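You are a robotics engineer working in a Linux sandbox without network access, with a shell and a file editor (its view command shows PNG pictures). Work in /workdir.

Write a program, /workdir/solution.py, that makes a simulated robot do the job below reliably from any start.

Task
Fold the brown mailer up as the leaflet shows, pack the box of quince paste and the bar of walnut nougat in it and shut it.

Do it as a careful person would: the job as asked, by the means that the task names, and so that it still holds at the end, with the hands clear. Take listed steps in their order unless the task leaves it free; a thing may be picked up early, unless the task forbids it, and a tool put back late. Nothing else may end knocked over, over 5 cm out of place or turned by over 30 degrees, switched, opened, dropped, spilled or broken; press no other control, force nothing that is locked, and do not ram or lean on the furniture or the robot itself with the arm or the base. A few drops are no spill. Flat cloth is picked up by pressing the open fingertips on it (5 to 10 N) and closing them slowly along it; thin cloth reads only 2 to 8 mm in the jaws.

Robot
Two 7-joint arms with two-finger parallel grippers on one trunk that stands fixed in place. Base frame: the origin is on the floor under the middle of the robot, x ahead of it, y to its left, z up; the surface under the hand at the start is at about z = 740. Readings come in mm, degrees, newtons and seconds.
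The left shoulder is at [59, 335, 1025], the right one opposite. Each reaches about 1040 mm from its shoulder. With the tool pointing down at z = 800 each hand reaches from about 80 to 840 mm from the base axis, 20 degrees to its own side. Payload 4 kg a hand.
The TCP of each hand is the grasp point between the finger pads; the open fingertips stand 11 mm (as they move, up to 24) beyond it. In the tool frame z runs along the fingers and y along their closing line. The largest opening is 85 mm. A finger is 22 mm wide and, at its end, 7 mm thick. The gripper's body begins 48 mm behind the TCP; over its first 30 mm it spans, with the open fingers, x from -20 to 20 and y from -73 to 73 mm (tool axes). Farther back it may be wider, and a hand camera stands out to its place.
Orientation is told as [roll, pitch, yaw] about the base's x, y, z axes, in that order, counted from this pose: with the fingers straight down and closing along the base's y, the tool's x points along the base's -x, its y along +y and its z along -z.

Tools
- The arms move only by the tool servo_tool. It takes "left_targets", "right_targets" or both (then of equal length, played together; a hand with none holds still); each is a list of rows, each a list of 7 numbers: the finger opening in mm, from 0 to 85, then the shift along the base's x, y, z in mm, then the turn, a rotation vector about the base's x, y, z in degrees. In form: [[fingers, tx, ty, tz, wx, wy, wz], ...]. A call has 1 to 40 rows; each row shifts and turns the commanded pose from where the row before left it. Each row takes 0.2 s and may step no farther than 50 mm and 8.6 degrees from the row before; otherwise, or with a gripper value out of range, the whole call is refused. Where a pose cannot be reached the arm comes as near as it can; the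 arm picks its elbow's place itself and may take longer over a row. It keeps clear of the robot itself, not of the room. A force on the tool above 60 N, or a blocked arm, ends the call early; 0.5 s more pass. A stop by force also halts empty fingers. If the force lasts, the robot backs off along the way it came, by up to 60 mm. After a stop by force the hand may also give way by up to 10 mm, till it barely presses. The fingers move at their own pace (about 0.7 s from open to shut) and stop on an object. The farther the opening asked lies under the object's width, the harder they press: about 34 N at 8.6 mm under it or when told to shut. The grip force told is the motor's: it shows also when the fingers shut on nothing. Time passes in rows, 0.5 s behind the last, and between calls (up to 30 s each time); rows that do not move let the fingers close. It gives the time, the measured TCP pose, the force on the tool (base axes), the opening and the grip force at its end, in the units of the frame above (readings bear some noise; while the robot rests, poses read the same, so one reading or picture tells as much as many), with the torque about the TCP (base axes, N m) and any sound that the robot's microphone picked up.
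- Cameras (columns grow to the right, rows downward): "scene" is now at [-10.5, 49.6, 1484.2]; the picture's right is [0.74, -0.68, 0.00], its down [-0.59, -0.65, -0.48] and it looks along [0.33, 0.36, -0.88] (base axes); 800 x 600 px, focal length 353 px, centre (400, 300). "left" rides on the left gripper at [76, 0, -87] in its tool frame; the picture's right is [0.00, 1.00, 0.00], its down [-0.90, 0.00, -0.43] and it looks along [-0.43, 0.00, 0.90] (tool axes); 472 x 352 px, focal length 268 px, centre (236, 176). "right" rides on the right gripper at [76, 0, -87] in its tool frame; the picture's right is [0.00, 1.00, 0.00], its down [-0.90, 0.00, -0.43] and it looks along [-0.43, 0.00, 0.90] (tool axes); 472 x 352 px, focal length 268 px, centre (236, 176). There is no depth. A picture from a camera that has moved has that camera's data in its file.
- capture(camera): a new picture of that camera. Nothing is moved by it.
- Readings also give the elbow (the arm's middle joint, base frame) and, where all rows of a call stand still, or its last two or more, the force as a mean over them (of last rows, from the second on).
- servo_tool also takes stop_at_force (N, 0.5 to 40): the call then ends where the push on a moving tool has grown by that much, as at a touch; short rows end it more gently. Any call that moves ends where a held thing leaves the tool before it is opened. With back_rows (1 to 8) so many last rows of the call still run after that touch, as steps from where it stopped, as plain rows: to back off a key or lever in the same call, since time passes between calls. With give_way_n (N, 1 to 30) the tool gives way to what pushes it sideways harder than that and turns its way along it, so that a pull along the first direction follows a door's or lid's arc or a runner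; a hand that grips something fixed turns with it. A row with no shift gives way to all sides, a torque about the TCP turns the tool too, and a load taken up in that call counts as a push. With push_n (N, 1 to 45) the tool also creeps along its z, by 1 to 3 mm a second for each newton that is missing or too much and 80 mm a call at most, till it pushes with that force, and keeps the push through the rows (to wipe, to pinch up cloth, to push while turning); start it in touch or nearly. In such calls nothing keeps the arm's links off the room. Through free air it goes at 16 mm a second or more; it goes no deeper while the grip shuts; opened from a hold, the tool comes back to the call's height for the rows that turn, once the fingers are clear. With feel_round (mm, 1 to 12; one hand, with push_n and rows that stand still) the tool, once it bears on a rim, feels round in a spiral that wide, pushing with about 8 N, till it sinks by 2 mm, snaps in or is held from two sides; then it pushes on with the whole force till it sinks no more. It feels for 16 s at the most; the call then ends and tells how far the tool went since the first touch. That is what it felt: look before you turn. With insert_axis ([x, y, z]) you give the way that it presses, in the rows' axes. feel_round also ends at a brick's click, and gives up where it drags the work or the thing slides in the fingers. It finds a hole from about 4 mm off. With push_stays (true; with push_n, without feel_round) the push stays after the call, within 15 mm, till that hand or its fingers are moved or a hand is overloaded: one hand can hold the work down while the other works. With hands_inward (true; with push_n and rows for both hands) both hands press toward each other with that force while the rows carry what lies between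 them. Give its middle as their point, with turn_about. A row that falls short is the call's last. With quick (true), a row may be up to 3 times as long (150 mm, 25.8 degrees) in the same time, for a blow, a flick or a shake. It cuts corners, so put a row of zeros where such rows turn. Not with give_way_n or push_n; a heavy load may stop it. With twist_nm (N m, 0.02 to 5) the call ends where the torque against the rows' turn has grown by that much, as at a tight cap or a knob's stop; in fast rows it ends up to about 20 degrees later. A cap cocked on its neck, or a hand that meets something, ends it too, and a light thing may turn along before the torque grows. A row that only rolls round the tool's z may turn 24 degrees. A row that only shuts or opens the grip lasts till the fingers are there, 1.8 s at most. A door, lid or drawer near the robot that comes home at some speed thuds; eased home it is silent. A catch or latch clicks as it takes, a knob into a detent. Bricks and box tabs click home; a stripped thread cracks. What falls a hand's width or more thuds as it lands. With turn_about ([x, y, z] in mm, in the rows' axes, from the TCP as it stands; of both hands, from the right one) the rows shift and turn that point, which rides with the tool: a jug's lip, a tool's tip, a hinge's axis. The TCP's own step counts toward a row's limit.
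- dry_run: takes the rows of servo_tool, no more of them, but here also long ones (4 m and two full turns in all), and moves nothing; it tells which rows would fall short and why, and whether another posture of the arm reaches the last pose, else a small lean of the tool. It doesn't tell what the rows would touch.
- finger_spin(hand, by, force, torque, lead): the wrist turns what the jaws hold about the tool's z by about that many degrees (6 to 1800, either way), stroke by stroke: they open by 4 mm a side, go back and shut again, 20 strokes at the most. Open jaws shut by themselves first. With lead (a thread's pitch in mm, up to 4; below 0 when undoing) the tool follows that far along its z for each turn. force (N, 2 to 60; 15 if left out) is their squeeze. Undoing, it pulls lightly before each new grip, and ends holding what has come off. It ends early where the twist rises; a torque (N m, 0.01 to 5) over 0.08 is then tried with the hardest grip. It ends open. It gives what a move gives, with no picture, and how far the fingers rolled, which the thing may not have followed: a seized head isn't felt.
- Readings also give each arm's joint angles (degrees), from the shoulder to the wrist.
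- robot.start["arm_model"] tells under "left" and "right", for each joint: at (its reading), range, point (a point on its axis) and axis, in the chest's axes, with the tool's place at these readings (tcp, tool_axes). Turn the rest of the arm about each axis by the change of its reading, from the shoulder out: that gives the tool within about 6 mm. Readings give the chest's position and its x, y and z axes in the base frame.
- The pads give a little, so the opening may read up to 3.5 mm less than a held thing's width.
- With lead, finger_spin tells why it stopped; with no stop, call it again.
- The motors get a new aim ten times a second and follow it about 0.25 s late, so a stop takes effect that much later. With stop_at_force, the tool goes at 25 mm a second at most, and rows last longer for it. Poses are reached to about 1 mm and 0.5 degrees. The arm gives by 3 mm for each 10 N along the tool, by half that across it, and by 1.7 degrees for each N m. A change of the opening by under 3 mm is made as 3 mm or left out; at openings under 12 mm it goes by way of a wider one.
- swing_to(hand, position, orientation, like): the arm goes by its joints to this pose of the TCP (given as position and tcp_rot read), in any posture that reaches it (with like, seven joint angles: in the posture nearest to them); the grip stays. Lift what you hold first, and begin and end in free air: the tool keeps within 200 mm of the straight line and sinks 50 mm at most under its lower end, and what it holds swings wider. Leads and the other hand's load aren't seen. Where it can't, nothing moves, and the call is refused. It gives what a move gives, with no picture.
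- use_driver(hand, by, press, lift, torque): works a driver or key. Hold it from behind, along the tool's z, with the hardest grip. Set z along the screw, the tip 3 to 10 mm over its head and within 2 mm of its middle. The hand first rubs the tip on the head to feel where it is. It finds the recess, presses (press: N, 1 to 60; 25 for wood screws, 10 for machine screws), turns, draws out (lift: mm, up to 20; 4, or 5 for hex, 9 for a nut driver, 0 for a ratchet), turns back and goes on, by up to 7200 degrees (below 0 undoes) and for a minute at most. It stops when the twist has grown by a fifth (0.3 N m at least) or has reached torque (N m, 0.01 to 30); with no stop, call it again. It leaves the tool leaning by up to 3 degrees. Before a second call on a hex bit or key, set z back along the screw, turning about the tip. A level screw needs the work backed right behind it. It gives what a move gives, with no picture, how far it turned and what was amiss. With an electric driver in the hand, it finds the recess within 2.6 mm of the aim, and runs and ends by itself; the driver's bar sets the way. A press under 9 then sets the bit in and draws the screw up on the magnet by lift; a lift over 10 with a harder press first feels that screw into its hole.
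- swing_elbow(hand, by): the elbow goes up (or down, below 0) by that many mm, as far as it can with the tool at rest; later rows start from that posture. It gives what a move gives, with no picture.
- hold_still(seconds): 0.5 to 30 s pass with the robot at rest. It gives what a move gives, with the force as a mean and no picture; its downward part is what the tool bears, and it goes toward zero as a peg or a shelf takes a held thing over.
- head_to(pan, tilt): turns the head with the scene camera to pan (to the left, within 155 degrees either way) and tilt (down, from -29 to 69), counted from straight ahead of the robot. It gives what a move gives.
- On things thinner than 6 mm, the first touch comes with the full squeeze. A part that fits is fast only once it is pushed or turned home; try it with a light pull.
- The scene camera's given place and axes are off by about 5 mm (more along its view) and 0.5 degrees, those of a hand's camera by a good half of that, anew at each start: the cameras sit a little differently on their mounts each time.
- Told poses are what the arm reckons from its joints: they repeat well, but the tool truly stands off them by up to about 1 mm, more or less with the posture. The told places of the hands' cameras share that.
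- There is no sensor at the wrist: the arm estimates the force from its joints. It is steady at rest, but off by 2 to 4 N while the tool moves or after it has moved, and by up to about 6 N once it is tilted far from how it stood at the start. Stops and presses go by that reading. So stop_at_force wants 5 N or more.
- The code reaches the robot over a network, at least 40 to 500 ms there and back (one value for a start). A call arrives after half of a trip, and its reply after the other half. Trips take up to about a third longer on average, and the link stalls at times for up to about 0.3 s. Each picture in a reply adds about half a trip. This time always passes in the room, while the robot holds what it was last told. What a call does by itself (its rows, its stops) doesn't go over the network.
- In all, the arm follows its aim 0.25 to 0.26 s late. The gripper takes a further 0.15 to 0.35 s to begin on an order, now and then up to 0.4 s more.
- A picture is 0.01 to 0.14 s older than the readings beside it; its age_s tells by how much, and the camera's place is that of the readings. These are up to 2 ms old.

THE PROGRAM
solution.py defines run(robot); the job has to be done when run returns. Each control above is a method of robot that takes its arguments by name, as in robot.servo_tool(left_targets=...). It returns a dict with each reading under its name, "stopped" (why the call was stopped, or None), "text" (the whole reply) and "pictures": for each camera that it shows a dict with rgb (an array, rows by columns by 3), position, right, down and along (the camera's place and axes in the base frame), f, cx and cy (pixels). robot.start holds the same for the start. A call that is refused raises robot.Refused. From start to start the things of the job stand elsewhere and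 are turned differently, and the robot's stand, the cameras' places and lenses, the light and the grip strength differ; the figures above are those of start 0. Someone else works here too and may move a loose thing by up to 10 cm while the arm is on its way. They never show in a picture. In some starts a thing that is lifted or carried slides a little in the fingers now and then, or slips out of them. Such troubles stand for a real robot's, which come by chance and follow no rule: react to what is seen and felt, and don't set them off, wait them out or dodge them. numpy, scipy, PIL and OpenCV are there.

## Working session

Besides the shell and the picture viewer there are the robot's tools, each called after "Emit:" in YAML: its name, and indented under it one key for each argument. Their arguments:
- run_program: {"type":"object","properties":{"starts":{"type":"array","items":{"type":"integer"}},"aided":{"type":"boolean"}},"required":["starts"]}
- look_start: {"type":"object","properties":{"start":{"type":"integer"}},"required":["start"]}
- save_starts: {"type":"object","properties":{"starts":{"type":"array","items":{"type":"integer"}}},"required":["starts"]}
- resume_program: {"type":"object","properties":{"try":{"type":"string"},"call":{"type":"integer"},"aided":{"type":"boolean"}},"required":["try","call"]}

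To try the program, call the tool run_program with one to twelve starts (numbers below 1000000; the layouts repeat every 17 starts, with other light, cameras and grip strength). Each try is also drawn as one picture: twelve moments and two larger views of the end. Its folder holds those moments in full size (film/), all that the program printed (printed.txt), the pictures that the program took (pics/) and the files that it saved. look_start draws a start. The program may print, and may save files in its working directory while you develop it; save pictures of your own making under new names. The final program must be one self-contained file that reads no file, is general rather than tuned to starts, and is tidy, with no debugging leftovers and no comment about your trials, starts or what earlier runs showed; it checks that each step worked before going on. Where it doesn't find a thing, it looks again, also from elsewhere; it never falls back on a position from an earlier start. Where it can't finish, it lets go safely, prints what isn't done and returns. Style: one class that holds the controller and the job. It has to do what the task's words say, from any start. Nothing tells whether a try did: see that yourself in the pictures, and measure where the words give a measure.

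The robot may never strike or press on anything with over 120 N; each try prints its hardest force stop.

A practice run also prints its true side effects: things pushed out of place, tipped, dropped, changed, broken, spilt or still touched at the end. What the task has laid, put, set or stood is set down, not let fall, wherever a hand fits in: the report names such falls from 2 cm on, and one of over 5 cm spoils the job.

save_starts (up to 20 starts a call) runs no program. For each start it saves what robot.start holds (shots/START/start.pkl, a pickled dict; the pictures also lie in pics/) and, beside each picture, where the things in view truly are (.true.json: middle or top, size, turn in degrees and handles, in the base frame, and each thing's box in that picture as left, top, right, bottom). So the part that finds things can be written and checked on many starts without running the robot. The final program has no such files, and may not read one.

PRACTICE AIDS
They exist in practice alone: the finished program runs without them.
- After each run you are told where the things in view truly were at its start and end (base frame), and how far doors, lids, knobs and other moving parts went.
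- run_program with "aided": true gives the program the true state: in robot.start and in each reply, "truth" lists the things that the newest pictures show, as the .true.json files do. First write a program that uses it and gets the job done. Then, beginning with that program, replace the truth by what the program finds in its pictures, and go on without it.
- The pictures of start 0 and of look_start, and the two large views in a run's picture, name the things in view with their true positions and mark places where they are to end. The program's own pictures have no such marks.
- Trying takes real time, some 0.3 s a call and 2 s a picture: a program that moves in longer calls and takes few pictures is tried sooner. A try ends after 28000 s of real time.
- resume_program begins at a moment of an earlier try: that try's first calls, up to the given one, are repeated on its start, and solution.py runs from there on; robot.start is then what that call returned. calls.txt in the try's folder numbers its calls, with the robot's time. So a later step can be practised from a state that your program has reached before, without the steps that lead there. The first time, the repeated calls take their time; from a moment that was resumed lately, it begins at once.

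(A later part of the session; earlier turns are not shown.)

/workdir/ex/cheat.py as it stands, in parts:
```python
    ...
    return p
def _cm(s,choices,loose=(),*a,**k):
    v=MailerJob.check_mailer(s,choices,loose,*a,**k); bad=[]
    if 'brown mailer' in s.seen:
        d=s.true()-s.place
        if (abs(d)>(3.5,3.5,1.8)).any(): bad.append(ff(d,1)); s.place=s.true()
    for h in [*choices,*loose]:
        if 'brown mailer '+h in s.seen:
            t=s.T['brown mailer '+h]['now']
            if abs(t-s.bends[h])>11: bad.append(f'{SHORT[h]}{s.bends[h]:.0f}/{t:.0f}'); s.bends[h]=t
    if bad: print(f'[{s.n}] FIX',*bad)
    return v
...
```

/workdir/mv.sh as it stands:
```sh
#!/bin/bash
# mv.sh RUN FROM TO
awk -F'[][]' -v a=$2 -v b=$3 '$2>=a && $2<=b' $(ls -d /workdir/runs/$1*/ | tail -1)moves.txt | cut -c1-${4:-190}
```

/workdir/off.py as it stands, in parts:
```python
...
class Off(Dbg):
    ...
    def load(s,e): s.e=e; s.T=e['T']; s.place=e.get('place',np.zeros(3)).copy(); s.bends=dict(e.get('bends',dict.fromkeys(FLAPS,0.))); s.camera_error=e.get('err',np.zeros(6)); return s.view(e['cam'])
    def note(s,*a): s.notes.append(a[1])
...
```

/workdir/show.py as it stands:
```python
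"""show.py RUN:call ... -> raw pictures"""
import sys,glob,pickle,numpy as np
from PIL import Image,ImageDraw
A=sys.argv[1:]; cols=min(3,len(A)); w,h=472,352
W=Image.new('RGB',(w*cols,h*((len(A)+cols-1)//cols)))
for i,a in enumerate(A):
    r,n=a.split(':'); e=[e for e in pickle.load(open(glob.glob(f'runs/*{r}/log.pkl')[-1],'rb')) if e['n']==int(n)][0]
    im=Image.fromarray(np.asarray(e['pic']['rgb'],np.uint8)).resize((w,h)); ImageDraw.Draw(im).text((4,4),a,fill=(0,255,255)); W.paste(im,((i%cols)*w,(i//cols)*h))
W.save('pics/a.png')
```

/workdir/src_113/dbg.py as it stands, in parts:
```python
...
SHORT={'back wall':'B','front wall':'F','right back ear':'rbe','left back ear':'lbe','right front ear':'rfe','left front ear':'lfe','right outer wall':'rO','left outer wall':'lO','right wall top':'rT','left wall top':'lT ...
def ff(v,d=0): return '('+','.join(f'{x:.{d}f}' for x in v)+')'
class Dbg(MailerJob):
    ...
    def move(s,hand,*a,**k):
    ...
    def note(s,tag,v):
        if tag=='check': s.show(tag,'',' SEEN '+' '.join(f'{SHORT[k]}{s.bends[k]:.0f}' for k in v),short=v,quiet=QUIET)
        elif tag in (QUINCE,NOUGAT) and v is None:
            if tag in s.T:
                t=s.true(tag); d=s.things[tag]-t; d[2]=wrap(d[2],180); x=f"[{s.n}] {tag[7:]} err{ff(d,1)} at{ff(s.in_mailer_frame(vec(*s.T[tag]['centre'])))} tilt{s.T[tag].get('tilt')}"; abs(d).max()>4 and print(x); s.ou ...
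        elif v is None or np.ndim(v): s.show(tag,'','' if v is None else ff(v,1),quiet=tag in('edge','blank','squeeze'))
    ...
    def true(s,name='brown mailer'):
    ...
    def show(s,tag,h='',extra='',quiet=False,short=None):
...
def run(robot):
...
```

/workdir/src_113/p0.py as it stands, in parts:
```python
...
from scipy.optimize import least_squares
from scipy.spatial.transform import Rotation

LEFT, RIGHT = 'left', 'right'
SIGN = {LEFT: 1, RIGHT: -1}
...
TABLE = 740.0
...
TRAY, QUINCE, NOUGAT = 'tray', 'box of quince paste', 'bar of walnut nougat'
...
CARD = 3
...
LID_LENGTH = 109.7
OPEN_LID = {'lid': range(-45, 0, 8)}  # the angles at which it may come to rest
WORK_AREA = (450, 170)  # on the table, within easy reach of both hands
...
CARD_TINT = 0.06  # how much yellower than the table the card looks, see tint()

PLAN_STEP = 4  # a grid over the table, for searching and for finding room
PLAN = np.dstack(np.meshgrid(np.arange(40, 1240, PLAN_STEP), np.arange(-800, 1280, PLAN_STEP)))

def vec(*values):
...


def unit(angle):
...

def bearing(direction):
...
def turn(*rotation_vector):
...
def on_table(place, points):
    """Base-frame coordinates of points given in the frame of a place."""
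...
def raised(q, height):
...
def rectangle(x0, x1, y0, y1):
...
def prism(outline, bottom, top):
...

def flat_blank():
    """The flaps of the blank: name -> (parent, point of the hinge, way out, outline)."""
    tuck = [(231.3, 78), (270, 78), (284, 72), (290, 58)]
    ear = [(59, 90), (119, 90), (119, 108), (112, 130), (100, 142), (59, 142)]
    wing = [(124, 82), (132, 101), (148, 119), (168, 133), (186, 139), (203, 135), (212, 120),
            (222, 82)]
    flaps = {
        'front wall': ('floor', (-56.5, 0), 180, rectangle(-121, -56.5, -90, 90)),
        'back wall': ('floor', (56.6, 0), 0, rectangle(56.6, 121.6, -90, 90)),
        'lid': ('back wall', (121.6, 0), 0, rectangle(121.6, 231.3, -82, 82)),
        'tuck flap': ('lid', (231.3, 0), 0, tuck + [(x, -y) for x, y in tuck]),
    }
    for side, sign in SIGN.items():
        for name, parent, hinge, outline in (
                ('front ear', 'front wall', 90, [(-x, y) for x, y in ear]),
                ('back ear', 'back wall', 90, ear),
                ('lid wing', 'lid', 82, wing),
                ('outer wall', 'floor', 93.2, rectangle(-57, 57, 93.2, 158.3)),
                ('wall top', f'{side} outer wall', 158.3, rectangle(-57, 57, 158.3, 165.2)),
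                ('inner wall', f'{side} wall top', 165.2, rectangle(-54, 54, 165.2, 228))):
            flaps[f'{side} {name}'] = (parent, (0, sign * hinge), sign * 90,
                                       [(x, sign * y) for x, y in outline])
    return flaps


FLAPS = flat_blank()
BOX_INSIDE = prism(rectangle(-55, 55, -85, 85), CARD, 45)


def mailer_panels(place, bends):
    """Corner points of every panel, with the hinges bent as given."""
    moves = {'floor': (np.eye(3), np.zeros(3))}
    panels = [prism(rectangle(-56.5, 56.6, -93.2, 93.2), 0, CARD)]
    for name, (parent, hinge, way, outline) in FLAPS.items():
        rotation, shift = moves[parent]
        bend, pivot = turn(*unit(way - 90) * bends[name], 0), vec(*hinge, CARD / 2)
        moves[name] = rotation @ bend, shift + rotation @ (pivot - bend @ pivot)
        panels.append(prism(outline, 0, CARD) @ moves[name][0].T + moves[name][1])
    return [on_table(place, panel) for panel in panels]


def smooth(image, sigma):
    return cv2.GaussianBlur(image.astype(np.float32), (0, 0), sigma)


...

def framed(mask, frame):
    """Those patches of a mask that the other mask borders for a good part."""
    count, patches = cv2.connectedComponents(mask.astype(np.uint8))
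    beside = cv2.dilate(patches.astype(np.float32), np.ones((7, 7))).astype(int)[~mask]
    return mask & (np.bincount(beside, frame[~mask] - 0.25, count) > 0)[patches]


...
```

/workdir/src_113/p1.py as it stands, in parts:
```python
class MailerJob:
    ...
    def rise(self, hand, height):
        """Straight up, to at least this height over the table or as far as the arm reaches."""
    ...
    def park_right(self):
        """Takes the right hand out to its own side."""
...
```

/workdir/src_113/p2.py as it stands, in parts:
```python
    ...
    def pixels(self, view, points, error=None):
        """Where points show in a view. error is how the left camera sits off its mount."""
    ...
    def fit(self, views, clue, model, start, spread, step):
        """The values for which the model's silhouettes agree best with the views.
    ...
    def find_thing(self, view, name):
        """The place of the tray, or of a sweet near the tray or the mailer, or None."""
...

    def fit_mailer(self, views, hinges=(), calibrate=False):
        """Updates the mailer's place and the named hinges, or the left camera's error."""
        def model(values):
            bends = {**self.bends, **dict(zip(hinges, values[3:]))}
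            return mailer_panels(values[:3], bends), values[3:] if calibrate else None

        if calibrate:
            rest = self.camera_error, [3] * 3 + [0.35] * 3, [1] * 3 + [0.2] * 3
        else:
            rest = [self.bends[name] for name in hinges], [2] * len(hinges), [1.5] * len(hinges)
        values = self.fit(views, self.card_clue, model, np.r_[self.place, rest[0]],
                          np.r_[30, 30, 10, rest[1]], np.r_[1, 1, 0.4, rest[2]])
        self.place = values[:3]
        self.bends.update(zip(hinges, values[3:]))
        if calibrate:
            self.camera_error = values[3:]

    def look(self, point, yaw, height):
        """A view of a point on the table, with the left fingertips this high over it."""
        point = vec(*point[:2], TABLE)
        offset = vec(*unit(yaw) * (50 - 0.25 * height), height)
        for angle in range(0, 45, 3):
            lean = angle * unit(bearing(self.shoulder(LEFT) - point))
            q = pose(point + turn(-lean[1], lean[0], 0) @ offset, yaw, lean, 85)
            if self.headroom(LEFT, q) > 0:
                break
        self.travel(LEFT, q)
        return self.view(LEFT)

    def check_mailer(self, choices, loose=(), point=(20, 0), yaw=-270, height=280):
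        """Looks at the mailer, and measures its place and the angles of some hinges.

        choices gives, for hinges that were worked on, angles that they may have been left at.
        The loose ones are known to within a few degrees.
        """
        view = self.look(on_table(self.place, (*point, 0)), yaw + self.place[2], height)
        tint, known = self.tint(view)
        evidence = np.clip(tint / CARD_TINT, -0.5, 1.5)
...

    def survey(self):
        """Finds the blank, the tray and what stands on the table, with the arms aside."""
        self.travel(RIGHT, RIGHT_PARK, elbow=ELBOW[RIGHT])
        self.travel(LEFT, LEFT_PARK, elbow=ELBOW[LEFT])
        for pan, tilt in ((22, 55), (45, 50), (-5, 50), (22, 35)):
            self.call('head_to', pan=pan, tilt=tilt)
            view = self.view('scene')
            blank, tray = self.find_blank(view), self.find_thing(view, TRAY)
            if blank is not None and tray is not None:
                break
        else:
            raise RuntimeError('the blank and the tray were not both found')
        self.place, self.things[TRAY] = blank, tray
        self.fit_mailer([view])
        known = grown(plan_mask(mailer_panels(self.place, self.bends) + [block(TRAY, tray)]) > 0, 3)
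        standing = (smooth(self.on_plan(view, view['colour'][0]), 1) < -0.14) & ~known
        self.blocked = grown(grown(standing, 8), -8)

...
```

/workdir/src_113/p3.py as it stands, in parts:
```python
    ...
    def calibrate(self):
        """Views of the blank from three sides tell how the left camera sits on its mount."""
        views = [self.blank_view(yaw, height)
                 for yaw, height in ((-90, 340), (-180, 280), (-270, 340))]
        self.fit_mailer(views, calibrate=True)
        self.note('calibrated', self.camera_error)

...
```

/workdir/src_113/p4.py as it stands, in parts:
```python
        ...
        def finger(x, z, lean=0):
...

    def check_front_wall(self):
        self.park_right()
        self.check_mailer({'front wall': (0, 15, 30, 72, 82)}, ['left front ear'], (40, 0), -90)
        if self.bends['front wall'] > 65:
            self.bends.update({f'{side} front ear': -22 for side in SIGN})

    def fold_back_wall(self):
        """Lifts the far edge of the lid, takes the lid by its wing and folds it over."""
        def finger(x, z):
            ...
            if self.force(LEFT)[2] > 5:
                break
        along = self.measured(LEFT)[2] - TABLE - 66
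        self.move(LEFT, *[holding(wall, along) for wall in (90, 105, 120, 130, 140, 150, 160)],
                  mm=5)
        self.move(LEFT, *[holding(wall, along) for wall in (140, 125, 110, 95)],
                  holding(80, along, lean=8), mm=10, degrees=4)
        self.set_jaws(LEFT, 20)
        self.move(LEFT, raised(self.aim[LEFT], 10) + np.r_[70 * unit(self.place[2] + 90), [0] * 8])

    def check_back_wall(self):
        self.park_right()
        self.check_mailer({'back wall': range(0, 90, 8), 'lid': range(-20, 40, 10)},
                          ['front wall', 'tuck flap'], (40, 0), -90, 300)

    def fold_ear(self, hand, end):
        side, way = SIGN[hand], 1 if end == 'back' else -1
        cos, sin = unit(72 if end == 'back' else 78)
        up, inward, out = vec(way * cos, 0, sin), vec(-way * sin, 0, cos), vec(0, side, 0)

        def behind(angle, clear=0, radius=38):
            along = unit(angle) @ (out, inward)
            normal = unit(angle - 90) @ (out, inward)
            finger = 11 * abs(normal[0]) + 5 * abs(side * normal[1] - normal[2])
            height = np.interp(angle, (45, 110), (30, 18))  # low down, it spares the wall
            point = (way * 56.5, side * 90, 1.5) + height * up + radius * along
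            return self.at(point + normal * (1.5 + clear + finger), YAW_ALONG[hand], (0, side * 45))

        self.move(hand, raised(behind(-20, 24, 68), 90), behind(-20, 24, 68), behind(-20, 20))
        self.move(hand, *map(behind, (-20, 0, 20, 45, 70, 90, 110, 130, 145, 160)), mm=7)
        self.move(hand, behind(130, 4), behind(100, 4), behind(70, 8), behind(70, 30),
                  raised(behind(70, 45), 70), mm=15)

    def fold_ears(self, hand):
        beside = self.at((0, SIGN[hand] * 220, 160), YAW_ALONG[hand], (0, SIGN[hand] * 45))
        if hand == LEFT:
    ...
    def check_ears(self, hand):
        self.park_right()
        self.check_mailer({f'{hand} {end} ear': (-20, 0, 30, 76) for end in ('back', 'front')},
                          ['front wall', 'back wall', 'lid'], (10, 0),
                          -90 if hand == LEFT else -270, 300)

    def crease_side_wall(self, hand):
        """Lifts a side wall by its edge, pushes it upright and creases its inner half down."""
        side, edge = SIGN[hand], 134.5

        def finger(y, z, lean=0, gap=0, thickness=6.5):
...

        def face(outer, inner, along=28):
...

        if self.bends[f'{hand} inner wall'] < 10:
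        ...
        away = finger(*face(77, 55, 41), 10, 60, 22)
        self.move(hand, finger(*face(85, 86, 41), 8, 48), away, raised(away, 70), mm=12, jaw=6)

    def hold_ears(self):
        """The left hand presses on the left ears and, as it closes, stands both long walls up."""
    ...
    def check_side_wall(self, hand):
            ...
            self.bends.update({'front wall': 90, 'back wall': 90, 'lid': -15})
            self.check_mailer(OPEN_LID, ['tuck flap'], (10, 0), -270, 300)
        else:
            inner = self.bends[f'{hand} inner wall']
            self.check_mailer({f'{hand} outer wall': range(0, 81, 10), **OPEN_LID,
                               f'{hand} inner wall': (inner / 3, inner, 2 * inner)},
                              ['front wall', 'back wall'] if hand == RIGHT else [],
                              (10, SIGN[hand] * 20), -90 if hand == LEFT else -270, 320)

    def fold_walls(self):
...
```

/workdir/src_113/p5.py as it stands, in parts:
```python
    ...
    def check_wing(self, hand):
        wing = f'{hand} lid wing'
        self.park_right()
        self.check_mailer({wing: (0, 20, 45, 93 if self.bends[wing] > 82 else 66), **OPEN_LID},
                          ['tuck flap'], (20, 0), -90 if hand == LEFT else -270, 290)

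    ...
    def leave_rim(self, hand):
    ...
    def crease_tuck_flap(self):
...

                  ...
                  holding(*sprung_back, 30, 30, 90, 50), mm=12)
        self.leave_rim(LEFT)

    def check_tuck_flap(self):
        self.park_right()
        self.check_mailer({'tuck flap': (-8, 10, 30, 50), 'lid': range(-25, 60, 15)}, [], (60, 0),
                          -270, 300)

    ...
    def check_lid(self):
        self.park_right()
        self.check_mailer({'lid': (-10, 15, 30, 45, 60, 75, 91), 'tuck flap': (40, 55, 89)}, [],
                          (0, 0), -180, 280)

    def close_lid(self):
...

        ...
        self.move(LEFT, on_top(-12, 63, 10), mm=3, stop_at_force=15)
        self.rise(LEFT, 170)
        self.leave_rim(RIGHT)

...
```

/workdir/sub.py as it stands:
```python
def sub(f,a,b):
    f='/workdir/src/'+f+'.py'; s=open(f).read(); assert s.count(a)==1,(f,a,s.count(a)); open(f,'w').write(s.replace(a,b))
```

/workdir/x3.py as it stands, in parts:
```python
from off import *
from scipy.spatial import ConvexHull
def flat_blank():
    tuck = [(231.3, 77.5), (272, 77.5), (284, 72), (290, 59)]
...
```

```bash
cd /workdir && python - <<'P'
from sub import sub
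s=open('src/p0.py').read()
a=s.index('def flat_blank'); b=s.index('def smooth')
s=s[:a]+'''def flat_blank():
    """The flaps of the blank: name -> (parent, way out, outline that starts and ends on it)."""
    def whole(half, mirror):
        return np.vstack([half, np.multiply(half[::-1], mirror)])

    tuck = [(231.3, 77.5), (272, 77.5), (284, 72), (290, 59)]
    ear = np.array([(119, 90), (119, 108), (113, 128), (102, 143), (60.5, 143), (60.5, 90)])
    wing = np.array([(125, 82), (129, 99), (140, 113), (171, 138.5), (205, 138.5), (223, 82)])
    outer, top, inner = (whole(half, (-1, 1)) for half in (
        [(57.5, 93.2), (57.5, 158.3)], [(54, 158.3), (54, 165.2)], [(54, 165.2), (51, 229)]))
    flaps = {
        'front wall': ('floor', 180, whole([(-56.5, 90), (-121.5, 90)], (1, -1))),
        'back wall': ('floor', 0, whole([(56.6, 90), (121.6, 90)], (1, -1))),
        'lid': ('back wall', 0, whole([(121.6, 82), (231.3, 82)], (1, -1))),
        'tuck flap': ('lid', 0, whole(tuck, (1, -1))),
    }
    for side, sign in SIGN.items():
        for name, parent, outline in (
                ('front ear', 'front wall', ear * (-1, 1)), ('back ear', 'back wall', ear),
                ('lid wing', 'lid', wing), ('outer wall', 'floor', outer),
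                ('wall top', f'{side} outer wall', top), ('inner wall', f'{side} wall top', inner)):
            flaps[f'{side} {name}'] = parent, sign * 90, outline * (1, sign)
    return flaps


FLAPS = flat_blank()
PANELS = [np.array(rectangle(-56.5, 56.6, -93.2, 93.2))] + [flap[2] for flap in FLAPS.values()]
BOX_INSIDE = prism(rectangle(-55, 55, -85, 85), CARD, 45)
# Hinges that can only be measured together with one farther out.
NEXT_HINGE = {'back wall': 'lid', 'lid': 'tuck flap',
              **{f'{side} outer wall': f'{side} inner wall' for side in SIGN}}


def blank_lines():
    """The blank's edges, creases and slots in short pieces, and the panel that each is on."""
    lines = [(0, PANELS[0][-1], PANELS[0][0])]
    lines += [(0, vec(18, 87) * way, vec(42, 87) * way) for way in product((1, -1), repeat=2)]
    lines += [(i, a, b) for i, outline in enumerate(PANELS) for a, b in zip(outline, outline[1:])]
    pieces = []
    for panel, a, b in lines:
        points = np.linspace((*a, 0, 1), (*b, 0, 1), int(np.linalg.norm(b - a) / 10) + 2)
        if 150 < abs(a[1]) == abs(b[1]) < 170:  # a wall's top shows its outer corners
            points += vec(0, np.sign(a[1]), -1, 0) * CARD / 2
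        pieces += [(piece, panel) for piece in zip(points, points[1:])]
    return map(np.array, zip(*pieces))


LINES, LINE_PANELS = blank_lines()


def panel_frames(states):
    """The 4 x 4 pose of each panel's middle plane, for rows of a place and all the bends."""
    def about(pivot, axis, angles):
        motion = np.tile(np.eye(4), (len(angles), 1, 1))
        motion[:, :3, :3] = turn(*np.outer(angles, axis))
        motion[:, :3, 3] = pivot - motion[:, :3, :3] @ pivot
        return motion

    frames = {'floor': about(np.zeros(3), (0, 0, 1), states[:, 2])}
    frames['floor'][:, :3, 3] = states[:, :3] * (1, 1, 0) + (0, 0, TABLE + CARD / 2)
    for (name, (parent, way, outline)), bend in zip(FLAPS.items(), states.T[3:]):
        frames[name] = frames[parent] @ about(vec(*outline[0], 0), (*unit(way - 90), 0), bend)
    return np.array(list(frames.values()))


def mailer_panels(place, bends):
    """Corner points of every panel, with the hinges bent as given."""
    frames = panel_frames(vec((*place, *bends.values())))[:, 0, :3]
    return [prism(outline, -CARD / 2, CARD / 2) @ frame[:, :3].T + frame[:, 3]
            for outline, frame in zip(PANELS, frames)]


def in_sight(points, frames, eye):
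    """Which of the points (a set for each state of the mailer) no panel hides from the eye."""
    hidden = False
    for outline, into_panel in zip(PANELS, np.linalg.inv(frames).swapaxes(2, 3)):
        start = points @ into_panel
        ray = vec((*eye, 1)) @ into_panel - start
        share = -start[..., 2] / (ray[..., 2] + 1e-9)
        sides = ConvexHull(outline).equations.T
        outside = ((start + share[..., None] * ray)[..., :2] @ sides[:2] + sides[2]).max(2)
        hidden |= (share > 0.004) & (share < 1) & (outside < 0)
    return ~hidden


'''+s[b:]
s=s.replace("from scipy.spatial.transform","from scipy.spatial import ConvexHull\nfrom scipy.spatial.transform")
s=s.replace("OPEN_LID = {'lid': range(-45, 0, 8)}  # the angles at which it may come to rest","OPEN_LID = {'lid': (-45, 10)}  # the angles between which it may come to rest")
s=s.replace('''def framed(mask''','''def line_maps(rgb):
    """How clearly a line or an edge runs through each pixel, for slopes 15 degrees apart."""
    r, g, b = rgb.astype(np.float32).transpose(2, 0, 1) + 12
    light, hue = (r + g + b) / smooth(r + g + b, 3), 5 * np.log(g / r) + 2 * np.log(r / b)
    grid, energy = np.indices((25, 25)).T - 12, []
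    for slope in range(0, 180, 15):
        across, along = grid @ unit(slope + 90) / 1.4, grid @ unit(slope) / 4
        bell = np.exp(-(across ** 2 + along ** 2) / 2)
        step, ridge = across * bell / bell.sum(), (across ** 2 - 1) * bell / bell.sum()
        energy.append(sum(cv2.filter2D(image, -1, kernel - kernel.mean()) ** 2
                          for image, kernel in ((light, step), (light, ridge), (hue, step))))
    return np.sqrt(energy / (smooth(np.mean(energy, 0), 4) + 0.012 ** 2)) / 2 - 0.55


def framed(mask''')
open('src/p0.py','w').write(s)

s=open('src/p2.py').read()
a=s.index('    def fit_mailer'); b=s.index('    def look(')
s=s[:a]+'''    def fit_blank(self, views, calibrate=False):
        """Updates the place of the flat blank and, if asked, the left camera's error."""
        def model(values):
            return mailer_panels(values[:3], self.bends), values[3:] if calibrate else None

        unknowns = np.array([(*self.place, *self.camera_error),
                             (30, 30, 10, 3, 3, 3, 0.35, 0.35, 0.35),
                             (1, 1, 0.4, 1, 1, 1, 0.2, 0.2, 0.2)])
        values = self.fit(views, self.card_clue, model, *unknowns[:, :9 if calibrate else 3])
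        self.place = values[:3]
        if calibrate:
            self.camera_error = values[3:]

    def mailer_clues(self, view):
        """Adds to a view its lines, and how much more like card than their surroundings its
        pixels look. The corners that the open fingers take up are left out."""
        rows, columns = np.indices(view['rgb'].shape[:2])
        free = (rows - view['cy'] < 0.14 * view['f']) | (abs(columns - view['cx']) < view['f'] / 3)
        tint, known = self.tint(view)
        card = np.clip(tint / CARD_TINT, -1, 2.5) * known
        view['lines'], view['card'] = line_maps(view['rgb']) * free, 0
        for scale, weight in ((6, 1 / 6), (24, 1 / 50)):
            around = smooth(card, scale) / (smooth(known, scale) + 1e-6)
            view['card'] += weight * known * np.clip(card - around, -0.5, 0.5)

    def matches(self, view, states, counted):
        """For each state of the mailer, the clues on its counted lines, and those inside it."""
        def drawn(points):
            return np.clip(16 * self.pixels(view, points[..., :3]), -1e5, 1e5).astype(np.int32)

        frames = panel_frames(states)
        ends = LINES @ frames[LINE_PANELS].transpose(1, 0, 3, 2)
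        pieces = drawn(ends)
        slopes = np.round(bearing((pieces[:, :, 1] - pieces[:, :, 0]).T).T / 15) % 12 + 1
        slopes *= counted & in_sight(ends.mean(2), frames, view['position'])
        shapes = [drawn((outline @ np.eye(2, 4) + (0, 0, 0, 1)) @ frame.swapaxes(1, 2))
                  for outline, frame in zip(PANELS, frames)]
        for lines, slope, *panels in zip(pieces, slopes, *shapes):
            sketch, inside = np.zeros((2, *view['card'].shape), np.uint8)
            for number in range(1, 13):
                cv2.polylines(sketch, lines[slope == number], False, number, shift=4)
            for panel in panels:
                cv2.fillConvexPoly(inside, panel, 1, shift=4)
            sketch = cv2.dilate(sketch, None).ravel()
            spots = np.flatnonzero(sketch > 0)
            yield (view['lines'].reshape(12, -1)[sketch[spots] - 1, spots],
                   view['card'][inside > 0])

    def fit_mailer(self, view, limits, far):
        """The place and the bends that agree best with a view, and how clear the match is.

        limits are those of the hinges that were worked on. With far, the mailer is sought
        well away from where it was left.
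        """
        def improve(choices, counted=True):
            states = np.tile(state, (np.prod([len(values) for values in choices.values()]), 1))
            states[:, list(choices)] = list(product(*choices.values()))
            scores = [lines.sum() / 3 + card.sum()
                      for part in np.array_split(states, len(states) // 100 + 1)
                      for lines, card in self.matches(view, part, counted)]
            surprise = np.log1p(((states - expected) / spread) ** 2).sum(1)
            state[:] = states[np.argmax(scores - 6 * surprise)]

        def near(entries, step, count):
            steps = np.arange(-count, count + 1) * step
            return {i: state[i] + steps * (0.4 if i == 2 else 1) for i in entries}

        expected = vec(*self.place, *self.bends.values())
        spread = vec(4, 4, 2, *[10 if name in limits else 3 for name in FLAPS])
        state, entry = expected.copy(), {name: i for i, name in enumerate(FLAPS, 3)}
        flat, firm = {'floor': True}, {'floor': True}
        for name, (parent, _, _) in FLAPS.items():
            flat[name] = flat[parent] and abs(self.bends[name]) < 3 and name not in limits
            locked = firm[parent] and self.bends[name] == 90 and name not in limits
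            firm[name] = flat[name] or locked
        groups = [[hinge for hinge in (name, NEXT_HINGE.get(name)) if hinge]
                  for name in FLAPS if not firm[name]]

        for step, count in ((30, 4), (12, 2)) if far else ():
            improve(near(range(3), step, count), False)
        for step, count in ((3, 3), (1.5, 1), (0.7, 1)):
            improve(near(range(3), step, count), np.array([*firm.values()])[LINE_PANELS])
        for group in groups:
            improve({entry[name]: np.arange(*limits.get(name, self.bends[name] + vec(-12, 13)), by)
                     for name, by in zip(group, (2, 3))})
        for step in (1.5, 1, 0.5):
            improve(near(range(3), step, 1))
            for group in groups:
                improve(near(map(entry.get, group), step, 2))
        lines, _ = next(self.matches(view, state[None], True))
        return state, lines.sum() / max(np.count_nonzero(lines), 1500)

'''+s[b:]
a=s.index('    def check_mailer'); b=s.index('    def survey(')
s=s[:a]+'''    def check_mailer(self, limits, point=(20, 0), yaw=-270, height=280):
        """Looks at the mailer, and measures its place and the angles of its hinges.

        Where it is not clearly seen, it is sought from higher up and from the other side.
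        """
        clearest = -1
        for way, over in ((yaw, height), (-360 - yaw, 380), (yaw, height)):
            view = self.look(on_table(self.place, (*point, 0)), way + self.place[2], over)
            self.mailer_clues(view)
            fits = [self.fit_mailer(view, limits, far=False)]
            if fits[0][1] < CLEAR_MATCH:
                fits.append(self.fit_mailer(view, limits, far=True))
            state, clarity = max(fits, key=lambda fit: fit[1])
            moved = np.linalg.norm((state[:3] - self.place)[:2])
            if clarity > max(clearest - 0.05, CLEAR_MATCH / 2):
                self.place, clearest = state[:3], clarity
                self.bends.update(zip(FLAPS, state[3:]))
            self.note('check', ([*limits], clarity))
            if clarity > CLEAR_MATCH and moved < 30 and way == yaw:
                break
        if clearest < 0:
            raise RuntimeError('the mailer is not found')
        return view

'''+s[b:]
s=s.replace("self.fit_mailer([view])\n","self.fit_blank([view])\n")
open('src/p2.py','w').write(s)
sub('p0','''
PLAN_STEP = 4 ''','''CLEAR_MATCH = 0.22  # of the mailer's lines with those in a picture, see line_maps()

PLAN_STEP = 4 ''')
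sub('p3',"self.fit_mailer([view])","self.fit_blank([view])")
sub('p3',"self.fit_mailer(views,","self.fit_blank(views,")
sub('p4','''                  mm=12)

    def check_front_wall(self):
        self.park_right()
        self.check_mailer({'front wall': (0, 15, 30, 72, 82)}, ['left front ear'], (40, 0), -90)
        if self.bends['front wall'] > 65:
            self.bends.update({f'{side} front ear': -22 for side in SIGN})
''','''                  mm=12)
        self.bends.update({'front wall': 78, 'left front ear': -18, 'right front ear': -18})

    def check_front_wall(self):
        self.park_right()
        self.check_mailer({'front wall': (0, 90), 'left front ear': (-24, 1),
                           'right front ear': (-24, 1)}, (40, 0), -90)
''')
sub('p4','''[0] * 8])
''','''[0] * 8])
        self.bends.update({'back wall': 70, 'lid': -12, 'left back ear': -8, 'right back ear': -8})
''')
sub('p4','''{'back wall': range(0, 90, 8), 'lid': range(-20, 40, 10)},
                          ['front wall', 'tuck flap'], (40, 0), -90, 300)''','''{'back wall': (0, 90), 'lid': (-24, 40)}, (40, 0), -90, 300)''')
sub('p4','''70), mm=15)

    def fold_ears''','''70), mm=15)
        self.bends[f'{hand} {end} ear'] = 78

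    def fold_ears''')
sub('p4','''(-20, 0, 30, 76) for end in ('back', 'front')},
                          ['front wall', 'back wall', 'lid'], (10, 0),
                          -90''','''(-24, 95) for end in ('back', 'front')}, (10, 0),
                          -90''')
sub('p4','''OPEN_LID, ['tuck flap'], (10''','''OPEN_LID, (10''')
sub('p4','''            inner = self.bends[f'{hand} inner wall']
            self.check_mailer({f'{hand} outer wall': range(0, 81, 10), **OPEN_LID,
                               f'{hand} inner wall': (inner / 3, inner, 2 * inner)},
                              ['front wall', 'back wall'] if hand == RIGHT else [],
                              (10, SIGN[hand] * 20), -90 if hand == LEFT else -270, 320)
''','''            limits = {f'{hand} outer wall': (0, 90), f'{hand} wall top': (0, 60),
                      f'{hand} inner wall': (0, 110), **OPEN_LID}
            self.check_mailer(limits, (10, SIGN[hand] * 50), -270 if hand == LEFT else -90, 300)
''')
sub('p4','''        self.move(hand, finger(*face(85, 86, 41), 8, 48), away, raised(away, 70), mm=12, jaw=6)
''','''        self.move(hand, finger(*face(85, 86, 41), 8, 48), away, raised(away, 70), mm=12, jaw=6)
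        self.bends.update({f'{hand} outer wall': 45, f'{hand} wall top': 20})
''')
sub('p5','''        self.check_mailer({wing: (0, 20, 45, 93 if self.bends[wing] > 82 else 66), **OPEN_LID},
                          ['tuck flap'], (20, 0), -90 if hand == LEFT else -270, 290)''','''        self.check_mailer({f'{hand} lid wing': (0, 100), **OPEN_LID}, (20, 0),
                          -90 if hand == LEFT else -270, 290)''')
sub('p5',"        wing = f'{hand} lid wing'\n","")
sub('p5','''        self.leave_rim(LEFT)
''','''        self.bends['lid'], self.bends['tuck flap'] = sprung_back
        self.leave_rim(LEFT)
''')
sub('p5','''{'tuck flap': (-8, 10, 30, 50), 'lid': range(-25, 60, 15)}, [], (60, 0),
                          -270, 300)''','''{'tuck flap': (-10, 70), 'lid': (-30, 60)}, (60, 0), -270, 300)''')
sub('p5','''{'lid': (-10, 15, 30, 45, 60, 75, 91), 'tuck flap': (40, 55, 89)}, [],
                          (0, 0), -180, 280)''','''{'lid': (-20, 95), 'tuck flap': (30, 95)}, (0, 0), -270, 280)''')
sub('p5','''        self.rise(LEFT, 170)
''','''        self.bends.update({'lid': 90, 'tuck flap': 90})
        self.rise(LEFT, 170)
''')
sub('dbg',"""' SEEN '+' '.join(f'{SHORT[k]}{s.bends[k]:.0f}' for k in v),short=v,quiet=QUIET)""","""' SEEN '+' '.join(f'{SHORT[k]}{s.bends[k]:.0f}' for k in v[0])+f' q{v[1]:.2f}',short=v[0],quiet=QUIET and v[1]>0.24)""")
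P
cat > y1.py <<'P'
"""replay checks, chained per run: y1.py SEL.. [far=1]"""
from off import *
from multiprocessing import Pool
cv2.setNumThreads(1)
C=pickle.load(open([a for a in sys.argv+['cases.pkl'] if a.endswith('.pkl')][0],'rb')); FAR='far=1' in sys.argv
def one(run):
    c=Off(); c.park_right=lambda:None; res=[]; prev=None; rng=np.random.default_rng(sum(run.encode()))
    for e in C:
        if e['id'].split(':')[0]!=run or (KINDS and e['kind'] not in KINDS): continue
        v=c.load(e); c.look=lambda *a:v; k,hand,b=e['kind'],e['hand'],c.bends; c.notes=[]; t0=time.time()
        T={h:e['T']['brown mailer '+h]['now'] for h in FLAPS if 'brown mailer '+h in e['seen']}
        if run<'114':
            for h in('front wall','back wall','lid','tuck flap'):
                if h in T and b[h]!=90: b[h]=np.clip(b[h],T[h]-10,T[h]+10)
            if k=='F': b.update({'front wall':78,'left front ear':-18,'right front ear':-18})
            if k=='B': b.update({'back wall':70,'lid':-12,'left back ear':-8,'right back ear':-8})
            if k[0]=='E': b.update({f'{hand} front ear':78,f'{hand} back ear':78})
            if k=='T': b.update({'tuck flap':52,'lid':-7})
            if k=='L': b.update({'tuck flap':90,'lid':90})
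        if FAR: c.place=c.place+(*unit(rng.uniform(0,360))*rng.uniform(5,100),rng.uniform(-20,20))
        c.clicked=b[f'{hand} wall top']==90
        {'F':c.check_front_wall,'B':c.check_back_wall,'E':lambda:c.check_ears(hand),'S':lambda:c.check_side_wall(hand),'P':lambda:c.check_mailer(OPEN_LID),'W':lambda:c.check_wing(hand),'T':c.check_tuck_flap,'L':c.check_lid}[k[0]].__call__() if 0 else None
        try: {'F':c.check_front_wall,'B':c.check_back_wall,'E':lambda:c.check_ears(hand),'S':lambda:c.check_side_wall(hand),'P':lambda:c.check_mailer(OPEN_LID),'W':lambda:c.check_wing(hand),'T':c.check_tuck_flap,'L':c.check_lid}[k[0]]()
        except RuntimeError: pass
        res.append((e['id'],k,c.true()-c.place,{SHORT[h]:b[h]-T[h] for h in T},c.notes[-1][1],[SHORT[h] for h in c.notes[-1][0]],time.time()-t0,len(c.notes),vec(*c.place,*b.values())))
    return res
if __name__=='__main__':
    sel=[a for a in sys.argv[1:] if a[0].isdigit()] or ['']; KINDS=[a for a in sys.argv[1:] if a[0].isupper()]
    R=sum(Pool(2).map(one,[r for r in dict.fromkeys(e['id'].split(':')[0] for e in C) if r.startswith(tuple(sel))],1),[]); pickle.dump(R,open('fits.pkl','wb'))
    for k in dict.fromkeys(r[1] for r in R):
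        Q=[r for r in R if r[1]==k]; A=np.array([r[2] for r in Q]); H={h:[r[3][h] for r in Q if h in r[3]] for r in Q for h in r[3]}
        if not FAR: print(k,len(Q),'mean',ff(A.mean(0),1),'sd',ff(A.std(0),1),'max',ff(abs(A).max(0),1),' '.join(f'{h}{np.median(x):+.0f}/{np.abs(x).max():.0f}' for h,x in H.items() if h in Q[0][5] or np.abs(x).max()>14),f'q{min(r[4] for r in Q):.2f} t{Q[0][6]:.1f}')
    B=[r for r in R if (abs(r[2])>(3.5,3.5,1.8)).any() or any(abs(x)>11 for h,x in r[3].items() if h in r[5] and (h,r[1],r[0]<'114')!=('T','L',True))]
    print(len(B),'bad of',len(R))
    for r in B[:14]: print('  ',r[0],r[1],ff(r[2],1),{h:round(x) for h,x in r[3].items() if abs(x)>8},f'q{r[4]:.2f} n{r[7]}')
P
sed -i '/__call__() if 0/d' y1.py; export OMP_NUM_THREADS=1 OPENBLAS_NUM_THREADS=1; time python y1.py
```

```text
F 35 mean (-0.2,0.3,-0.0) sd (0.8,1.0,0.4) max (2.0,2.9,1.0) F-1/2 lfe+2/3 rfe+1/2 q0.28 t1.0
B 35 mean (0.2,-0.3,-0.1) sd (0.8,1.1,0.5) max (1.7,2.4,1.4) B+1/2 L-4/10 q0.31 t2.7
El 34 mean (0.0,-0.4,-0.2) sd (0.8,1.0,0.5) max (1.9,2.6,1.2) lfe-2/12 lbe-1/15 q0.25 t1.7
Er 35 mean (-0.2,0.7,0.1) sd (0.8,0.9,0.5) max (2.0,3.0,1.7) rfe-2/8 rbe-1/2 q0.25 t1.6
Sr 29 mean (0.1,1.5,-0.1) sd (1.1,0.7,0.5) max (2.7,2.8,1.1) L-4/8 q0.30 t1.3
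Sl 24 mean (0.2,1.6,-0.2) sd (0.8,1.0,0.4) max (2.7,3.4,0.9) L-3/4 q0.33 t1.3
P 50 mean (-0.1,1.9,-0.0) sd (0.8,0.9,0.4) max (1.7,3.6,0.9) L-3/4 q0.29 t1.3
Wl 22 mean (1.2,-1.5,0.2) sd (0.9,0.9,0.4) max (3.2,3.6,1.3) L+0/2 lW-1/4 q0.30 t1.3
Wr 24 mean (1.4,1.6,0.0) sd (3.9,1.1,0.4) max (19.5,2.8,1.0) L+1/11 rW-1/62 q0.26 t1.3
T 23 mean (-0.8,1.4,-0.2) sd (1.1,1.6,1.6) max (4.7,5.6,7.4) L+0/11 T-0/53 q0.07 t2.2
L 42 mean (-0.7,0.0,0.1) sd (0.9,0.7,0.4) max (2.6,1.7,0.9) L-0/2 T+1/33 q0.39 t10.1
Sl? 18 mean (-6.9,1.6,0.5) sd (24.7,6.4,3.0) max (108.5,26.8,12.7) L-4/10 lfe+3/18 lO+20/24 lT-56/56 lI-4/66 q0.06 t3.4
13 bad of 371
   097_0:349 Wl (0.4,-3.6,0.1) {} q0.34 n1
   097_8:264 Sl? (-0.7,-6.2,0.0) {'lbe': -8, 'lO': 16, 'lT': -55, 'lI': 36} q0.30 n1
   097_8:279 Sl? (-9.1,1.7,-0.6) {'B': 8, 'L': -10, 'lI': 20} q0.34 n3
   097_8:291 Sl? (-108.5,26.8,12.7) {'lbe': -8, 'lO': 24, 'lT': -56} q0.06 n3
   099_8:382 Wr (19.5,-1.5,0.6) {'L': -11, 'rW': 62} q0.26 n3
   099_8:427 T (-4.7,-5.6,-7.4) {'L': 11, 'T': 53} q0.07 n3
   100_7:314 P (0.6,3.6,0.7) {'rT': 9} q0.39 n1
   104_245:132 El (-0.7,-1.8,-0.1) {'lfe': 12} q0.33 n1
   112_238:292 Sl? (-0.1,0.7,-0.1) {'lI': -60} q0.41 n1
   112_323:306 Sl? (-0.5,0.1,-0.6) {'lI': -60} q0.39 n1
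   112_331:305 Sl? (-1.2,0.3,-0.3) {'lfe': 18, 'lI': -66} q0.36 n1
   112_349:141 El (-1.3,2.6,-0.3) {'lbe': 15} q0.28 n1
   112_349:303 Sl? (0.2,2.6,0.0) {'lfe': 14, 'lI': -61} q0.40 n1
real	6m5.350s
user	11m50.373s
sys	0m2.580s
```

```bash
cd /workdir && export OMP_NUM_THREADS=1 OPENBLAS_NUM_THREADS=1; time python y1.py 112_24 112_328 100 far=1
```

```text
10 bad of 103
   100_6:280 Sl (-10.5,1.9,-0.4) {'rT': 8} q0.24 n1
   100_7:113 B (-3.9,1.3,1.6) {} q0.28 n1
   100_7:296 P (-0.7,3.6,0.4) {'rT': 8} q0.41 n1
   100_7:429 L (-3.1,1.5,2.6) {'rT': 14, 'rI': -13} q0.36 n1
   100_9:136 El (-40.3,29.7,-17.2) {} q-0.21 n3
   112_240:273 Sl (-36.3,42.9,-16.4) {} q-0.16 n3
   112_240:362 Wl (4.0,-1.6,0.3) {} q0.36 n3
   112_241:191 Er (0.1,-6.2,0.8) {'lfe': 9, 'rfe': -9} q0.28 n1
   112_241:452 L (-0.6,-11.0,-0.2) {'L': -51, 'T': -53} q0.31 n3
   112_328:331 Wl (71.3,-40.1,-6.3) {} q-0.09 n3
real	5m22.432s
user	10m28.187s
sys	0m1.987s
```

```bash
cd /workdir && python - <<'P'
from sub import sub
sub('p2','''            fits = [self.fit_mailer(view, limits, far=False)]
            if fits[0][1] < CLEAR_MATCH:
                fits.append(self.fit_mailer(view, limits, far=True))
            state, clarity = max(fits, key=lambda fit: fit[1])
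''','''            _, clarity, state = max((self.fit_mailer(view, limits, far) for far in (False, True)),
                                    key=lambda fit: fit[0])
''')
sub('p2','''        lines, _ = next(self.matches(view, state[None], True))
        return state, lines.sum() / max(np.count_nonzero(lines), 1500)
''','''        score, clarity = next(self.matches(view, state[None], True))
        return score - surprise(state), clarity, state
''')
sub('p2','''            scores = [lines.sum() / 3 + card.sum()
                      for part in np.array_split(states, len(states) // 100 + 1)
                      for lines, card in self.matches(view, part, counted)]
            surprise = np.log1p(((states - expected) / spread) ** 2).sum(1)
            state[:] = states[np.argmax(scores - 6 * surprise)]
''','''            scores = [score for part in np.array_split(states, len(states) // 100 + 1)
                      for score, _ in self.matches(view, part, counted)]
            state[:] = states[np.argmax(scores - surprise(states))]

        def surprise(states):
            return 6 * np.log1p(((states - expected) / spread) ** 2).sum(-1)
''')
sub('p2','''            yield (view['lines'].reshape(12, -1)[sketch[spots] - 1, spots],
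                   view['card'][inside > 0])
''','''            support = view['lines'].reshape(12, -1)[sketch[spots] - 1, spots]
            yield (support.sum() / 3 + view['card'][inside > 0].sum(),
                   support.sum() / max(np.count_nonzero(support), 1500))
''')
sub('p2','"""For each state of the mailer, the clues on its counted lines, and those inside it."""','"""For each state of the mailer, how much in a view speaks for it, and how clearly its\n        lines show. Only the counted ones of LINES are used."""')
sub('p2','"""The place and the bends that agree best with a view, and how clear the match is.','"""The best match with a view, see matches(), and the mailer\'s state for it.')
sub('p2',"moved < 30 and","moved < 10 and")
s=open('ex/cheat.py').read()
s=s.replace("choices,loose=(),","choices,").replace("choices,loose,","choices,").replace("[*choices,*loose]","choices")
open('ex/cheat.py','w').write(s)
P
cat w14.py; for r in 240:310 241:331 241:347 347:332; do echo $r; ./mv.sh 112_start${r%:*} $((${r#*:}-1)) $((${r#*:}+3)) 120; done; python show.py 112_start240:310 112_start241:331 112_start241:347 112_start242:306 112_start328:298 112_start348:7
```

```text
from off import *
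from PIL import Image
c=Off(); tiles=[]
for a in sys.argv[1:]:
  run,n=a.split(':'); L=pickle.load(open(f'runs/{run}/log.pkl','rb'))
  for e in L:
    if e['n']!=int(n): continue
    v=c.load(e); c.camera_error=e['err']; c.place=e['place']; col=[255*(np.asarray(v['rgb'])/255)**0.7]
    for name in (QUINCE,NOUGAT):
        ev,known=c.thing_clue(v,name); im=np.dstack([ev*255.]*3); im[~known,2]=120; col.append(im)
    tiles.append(np.vstack([cv2.resize(x.astype(np.float32),(472,352)) for x in col]))
Image.fromarray(np.hstack(tiles).astype(np.uint8)).save('pics/a.png')
240:310
[309] look:598 l(0.1,-19.4,279.7) F(-1,0,2) g84.7/0.0 | d(1,1,-1) lT93 rI87
[310] check | d(-1.2,0.7,0.9) L-21 SEEN L-21
[310] quince paste err(-2.0,-0.3,-0.2) at(28,9,12) tilt0
[311] swing l(20.7,-191.5,279.8) F(1,1,1) g84.7/0.0 | d(-1,1,1) rI87(6,42,-58,65,35,90,-55)
[312] look:598 l(20.4,-191.8,269.5) F(-0,1,1) g84.7/0.0 | d(-1,1,1) rI87
[313] walnut nougat err(-1.3,0.4,-0.1) at(3,-192,13) tilt0
[313] ---- pack the bar of walnut nougat
241:331
[330] look:598 l(0.0,-19.8,280.2) F(0,0,0) g85.0/0.0 | d(-1,-2,1) lT93 rI87
[331] check | d(-0.6,-2.6,1.2) L-20 SEEN L-23
[331] quince paste err(-0.4,1.8,0.9) at(27,7,12) tilt0
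[332] swing l(19.6,-227.7,279.7) F(-1,-1,-0) g85.0/0.0 | d(-1,-3,1) rI87 L-20(10,46,-60,60,38,93,-59)
[333] look:598 l(18.1,-228.5,270.8) F(1,-1,2) g85.0/0.2 | d(-1,-3,1) rI87 L-20
[334] walnut nougat err(0.1,-0.4,-0.1) at(1,-229,13) tilt0
[334] ---- pack the bar of walnut nougat
241:347
[346] look:598 l(-0.4,-20.5,280.0) F(-2,1,-1) g85.0/0.0 | d(1,-3,1) lT93 rI87
[347] check | d(-0.2,-1.6,1.2) L-22 SEEN L-24
[347] quince paste err(-1.7,2.6,-0.3) at(30,8,12) tilt0
[347] walnut nougat err(0.0,0.0,0.0) at(-24,-20,12) tilt0
[347] ---- shut the lid
[347] ---- fold the left wing
[348] fold_wing:1280 l(-19.8,200.4,269.7) F(1,2,0) g0.0/28.8 | d(-0,-2,1) lT93 lI86 L-22
[349] swing r(-35.3,-89.8,309.5) F(-1,2,-1) g0.0/25.1 | d(-0,-2,1) lT93 rI87 lI86 L-22(48,43,-20,42,24,92,118)
[350] hold_wall:1073 r(-36.2,-89.5,110.4) F(-1,1,0) g29.9/0.0 | d(-0,-2,1) lT93 rI87 L-22
347:332
[331] look:598 l(-0.2,-19.3,279.9) F(3,-1,-1) g85.3/0.2 | d(0,-1,-0) lT93 rI87
[332] check | d(0.1,-0.4,-0.3) L-20 SEEN L-22
[332] quince paste err(-0.2,1.3,0.1) at(26,7,12) tilt0
[333] swing l(13.8,-188.7,279.5) F(-0,-0,-0) g85.3/0.0 | d(0,-0,-0) rI87(5,42,-58,66,34,89,-55)
[334] look:598 l(13.6,-187.8,270.0) F(-0,-1,0) g85.3/0.1 | d(0,-0,-0) rI87
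[335] walnut nougat err(0.3,1.1,0.5) at(-4,-188,13) tilt0
[335] ---- pack the bar of walnut nougat
```

View /workdir/pics/a.png

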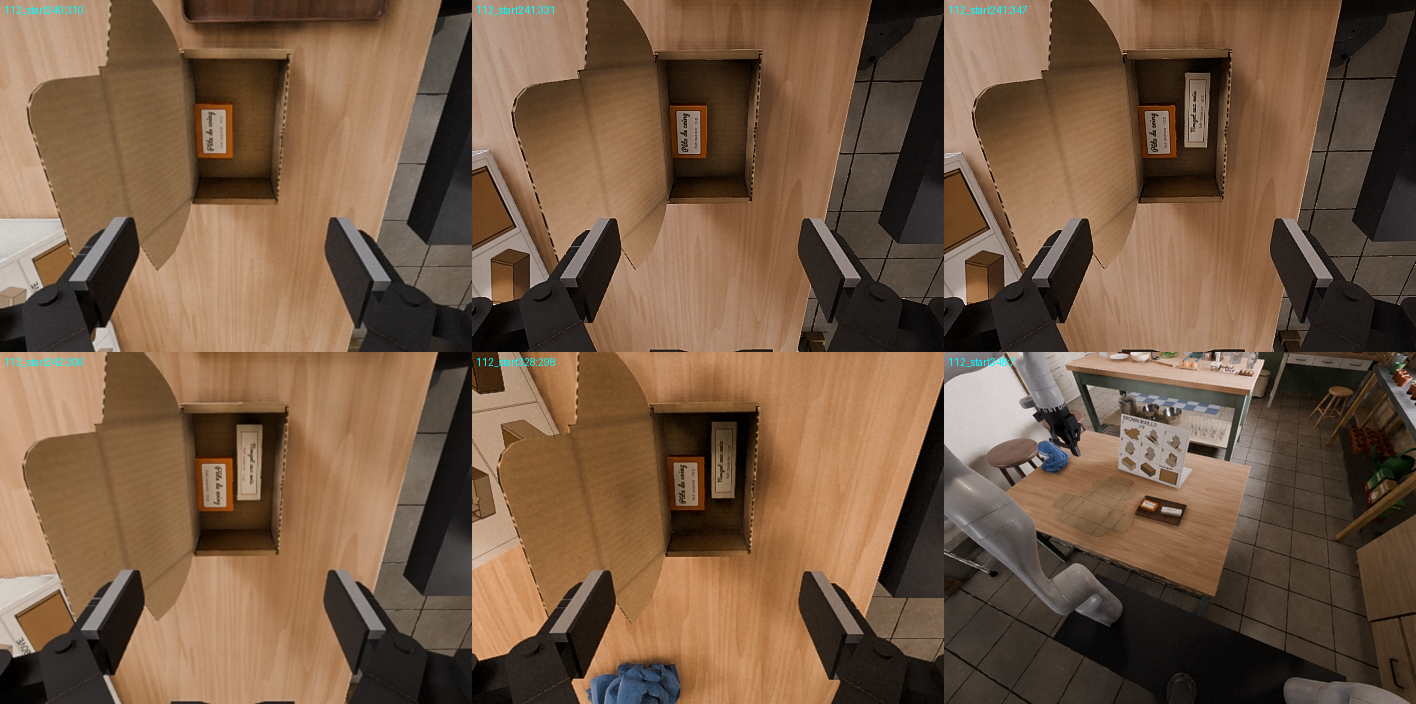

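```bash
cd /workdir && cat > y2.py <<'P'
"""sweets in the box"""
from off import *
C=pickle.load(open([a for a in sys.argv+['cases.pkl'] if a.endswith('.pkl')][0],'rb')); c=Off(); c.on_top=PLAN[...,0]>0; out={QUINCE:[],NOUGAT:[]}; neg=[]
for e in C:
    if e['kind'] not in('P','Sl','Wr') or e['id'].startswith('099_8'): continue
    v=c.load(e); c.place=c.true()-(0,1.5,0); c.things={TRAY:c.place}
    for n in out:
        c.notes=[]; p=c.find_thing(v,n); t=c.true(n)
        if np.hypot(*(t-c.place)[:2])<80: out[n].append((c.notes[0],99 if p is None else np.hypot(*(p-t)[:2]),e['id']))
        elif p is None or np.hypot(*(p-t)[:2])>30: neg.append((round(float(c.notes[0]),2),n[-6:],e['id']))
for n,o in out.items():
    print(n,len(o),'low',[(round(float(s),2),i) for s,d,i in sorted(o)[:5]],'err',[(round(float(d)),i) for s,d,i in sorted(o,key=lambda x:-x[1])[:7]]); print('  neg',sorted(x for x in neg if x[1]==n[-6:])[-3:])
P
export OMP_NUM_THREADS=1 OPENBLAS_NUM_THREADS=1; time python y2.py; cat w23.py
```

```text
box of quince paste 69 low [(0.29, '112_242:368'), (0.39, '112_250:382'), (1.16, '112_241:409'), (1.21, '112_240:392'), (1.21, '112_242:306')] err [(99, '112_242:368'), (99, '112_250:382'), (4, '112_240:392'), (3, '112_241:409'), (3, '112_242:306'), (3, '112_345:278'), (3, '112_241:347')]
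  neg [(0.37, ' paste', '112_328:247'), (0.43, ' paste', '100_7:263'), (0.65, ' paste', '112_242:253')]
bar of walnut nougat 46 low [(0.52, '112_241:409'), (0.62, '112_242:368'), (0.64, '112_250:382'), (0.67, '112_241:347'), (0.7, '112_328:298')] err [(99, '112_241:409'), (99, '112_242:368'), (99, '112_250:382'), (11, '112_241:347'), (10, '112_240:392'), (10, '112_328:298'), (9, '112_242:306')]
  neg [(0.57, 'nougat', '112_240:310'), (0.59, 'nougat', '112_347:332'), (0.6, 'nougat', '112_347:308')]
"""blank, tray in scene views and first hand views; edges"""
from off import *
from multiprocessing import Pool
import json,os
cv2.setNumThreads(1)
def one(f):
    c=Off(); L=pickle.load(open(f,'rb')); out=f[5:-8]; worst=np.zeros(3); sc=[]
    if not L or not isinstance(L[0],dict) or 'seen' not in L[0] or L[0]['cam']!='scene': return ''
    for i,e in enumerate(L):
        if e['bends']['front wall']>1 or 'brown mailer' not in e['seen']: continue
        v=c.load(e); c.notes=[]
        if e['cam']=='scene':
            p=c.find_blank(v); t=c.find_thing(v,TRAY); k=[k for k in c.T if 'tray' in k]
            if p is not None: c.place=p; c.fit_mailer([v])
            out+=f" scene {c.notes[0]:.2f} {err(c.place,c.true())} tray {c.notes[1]:.2f} {err(t,c.true(k[0]),180) if k else ''}"
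        elif abs(e['pic']['right'][0])>0.9:
            if i==2:
                c.look=lambda *a:v; c.find_table_edges(); out+=f' edges {c.front_edge:.0f} {c.right_edge:.0f}'
                continue
            p=c.find_blank(v); sc.append(c.notes[0])
            if p is not None: c.place=p; c.fit_mailer([v]); d=c.place-c.true(); d[2]=wrap(d[2]); worst=np.maximum(worst,abs(d))
    return out+f' hand min score {min(sc,default=0):.2f} worst {ff(worst,1)}\n'
if __name__=='__main__':
    F={f.split('_')[1]:f for a in sys.argv[1:] for f in sorted(glob.glob(f'runs/{a}*/log.pkl')) if os.path.getsize(f)>3e6 and not 'STATE= b' in open(f[:-7]+'solution.py').read()}
    print(''.join(Pool(2).map(one,F.values(),1)))
real	0m55.132s
user	0m45.738s
sys	0m10.106s
```

```bash
cd /workdir && python w14.py 112_start241:347 112_start240:310 112_start242:368
```

```text
(no output)
```

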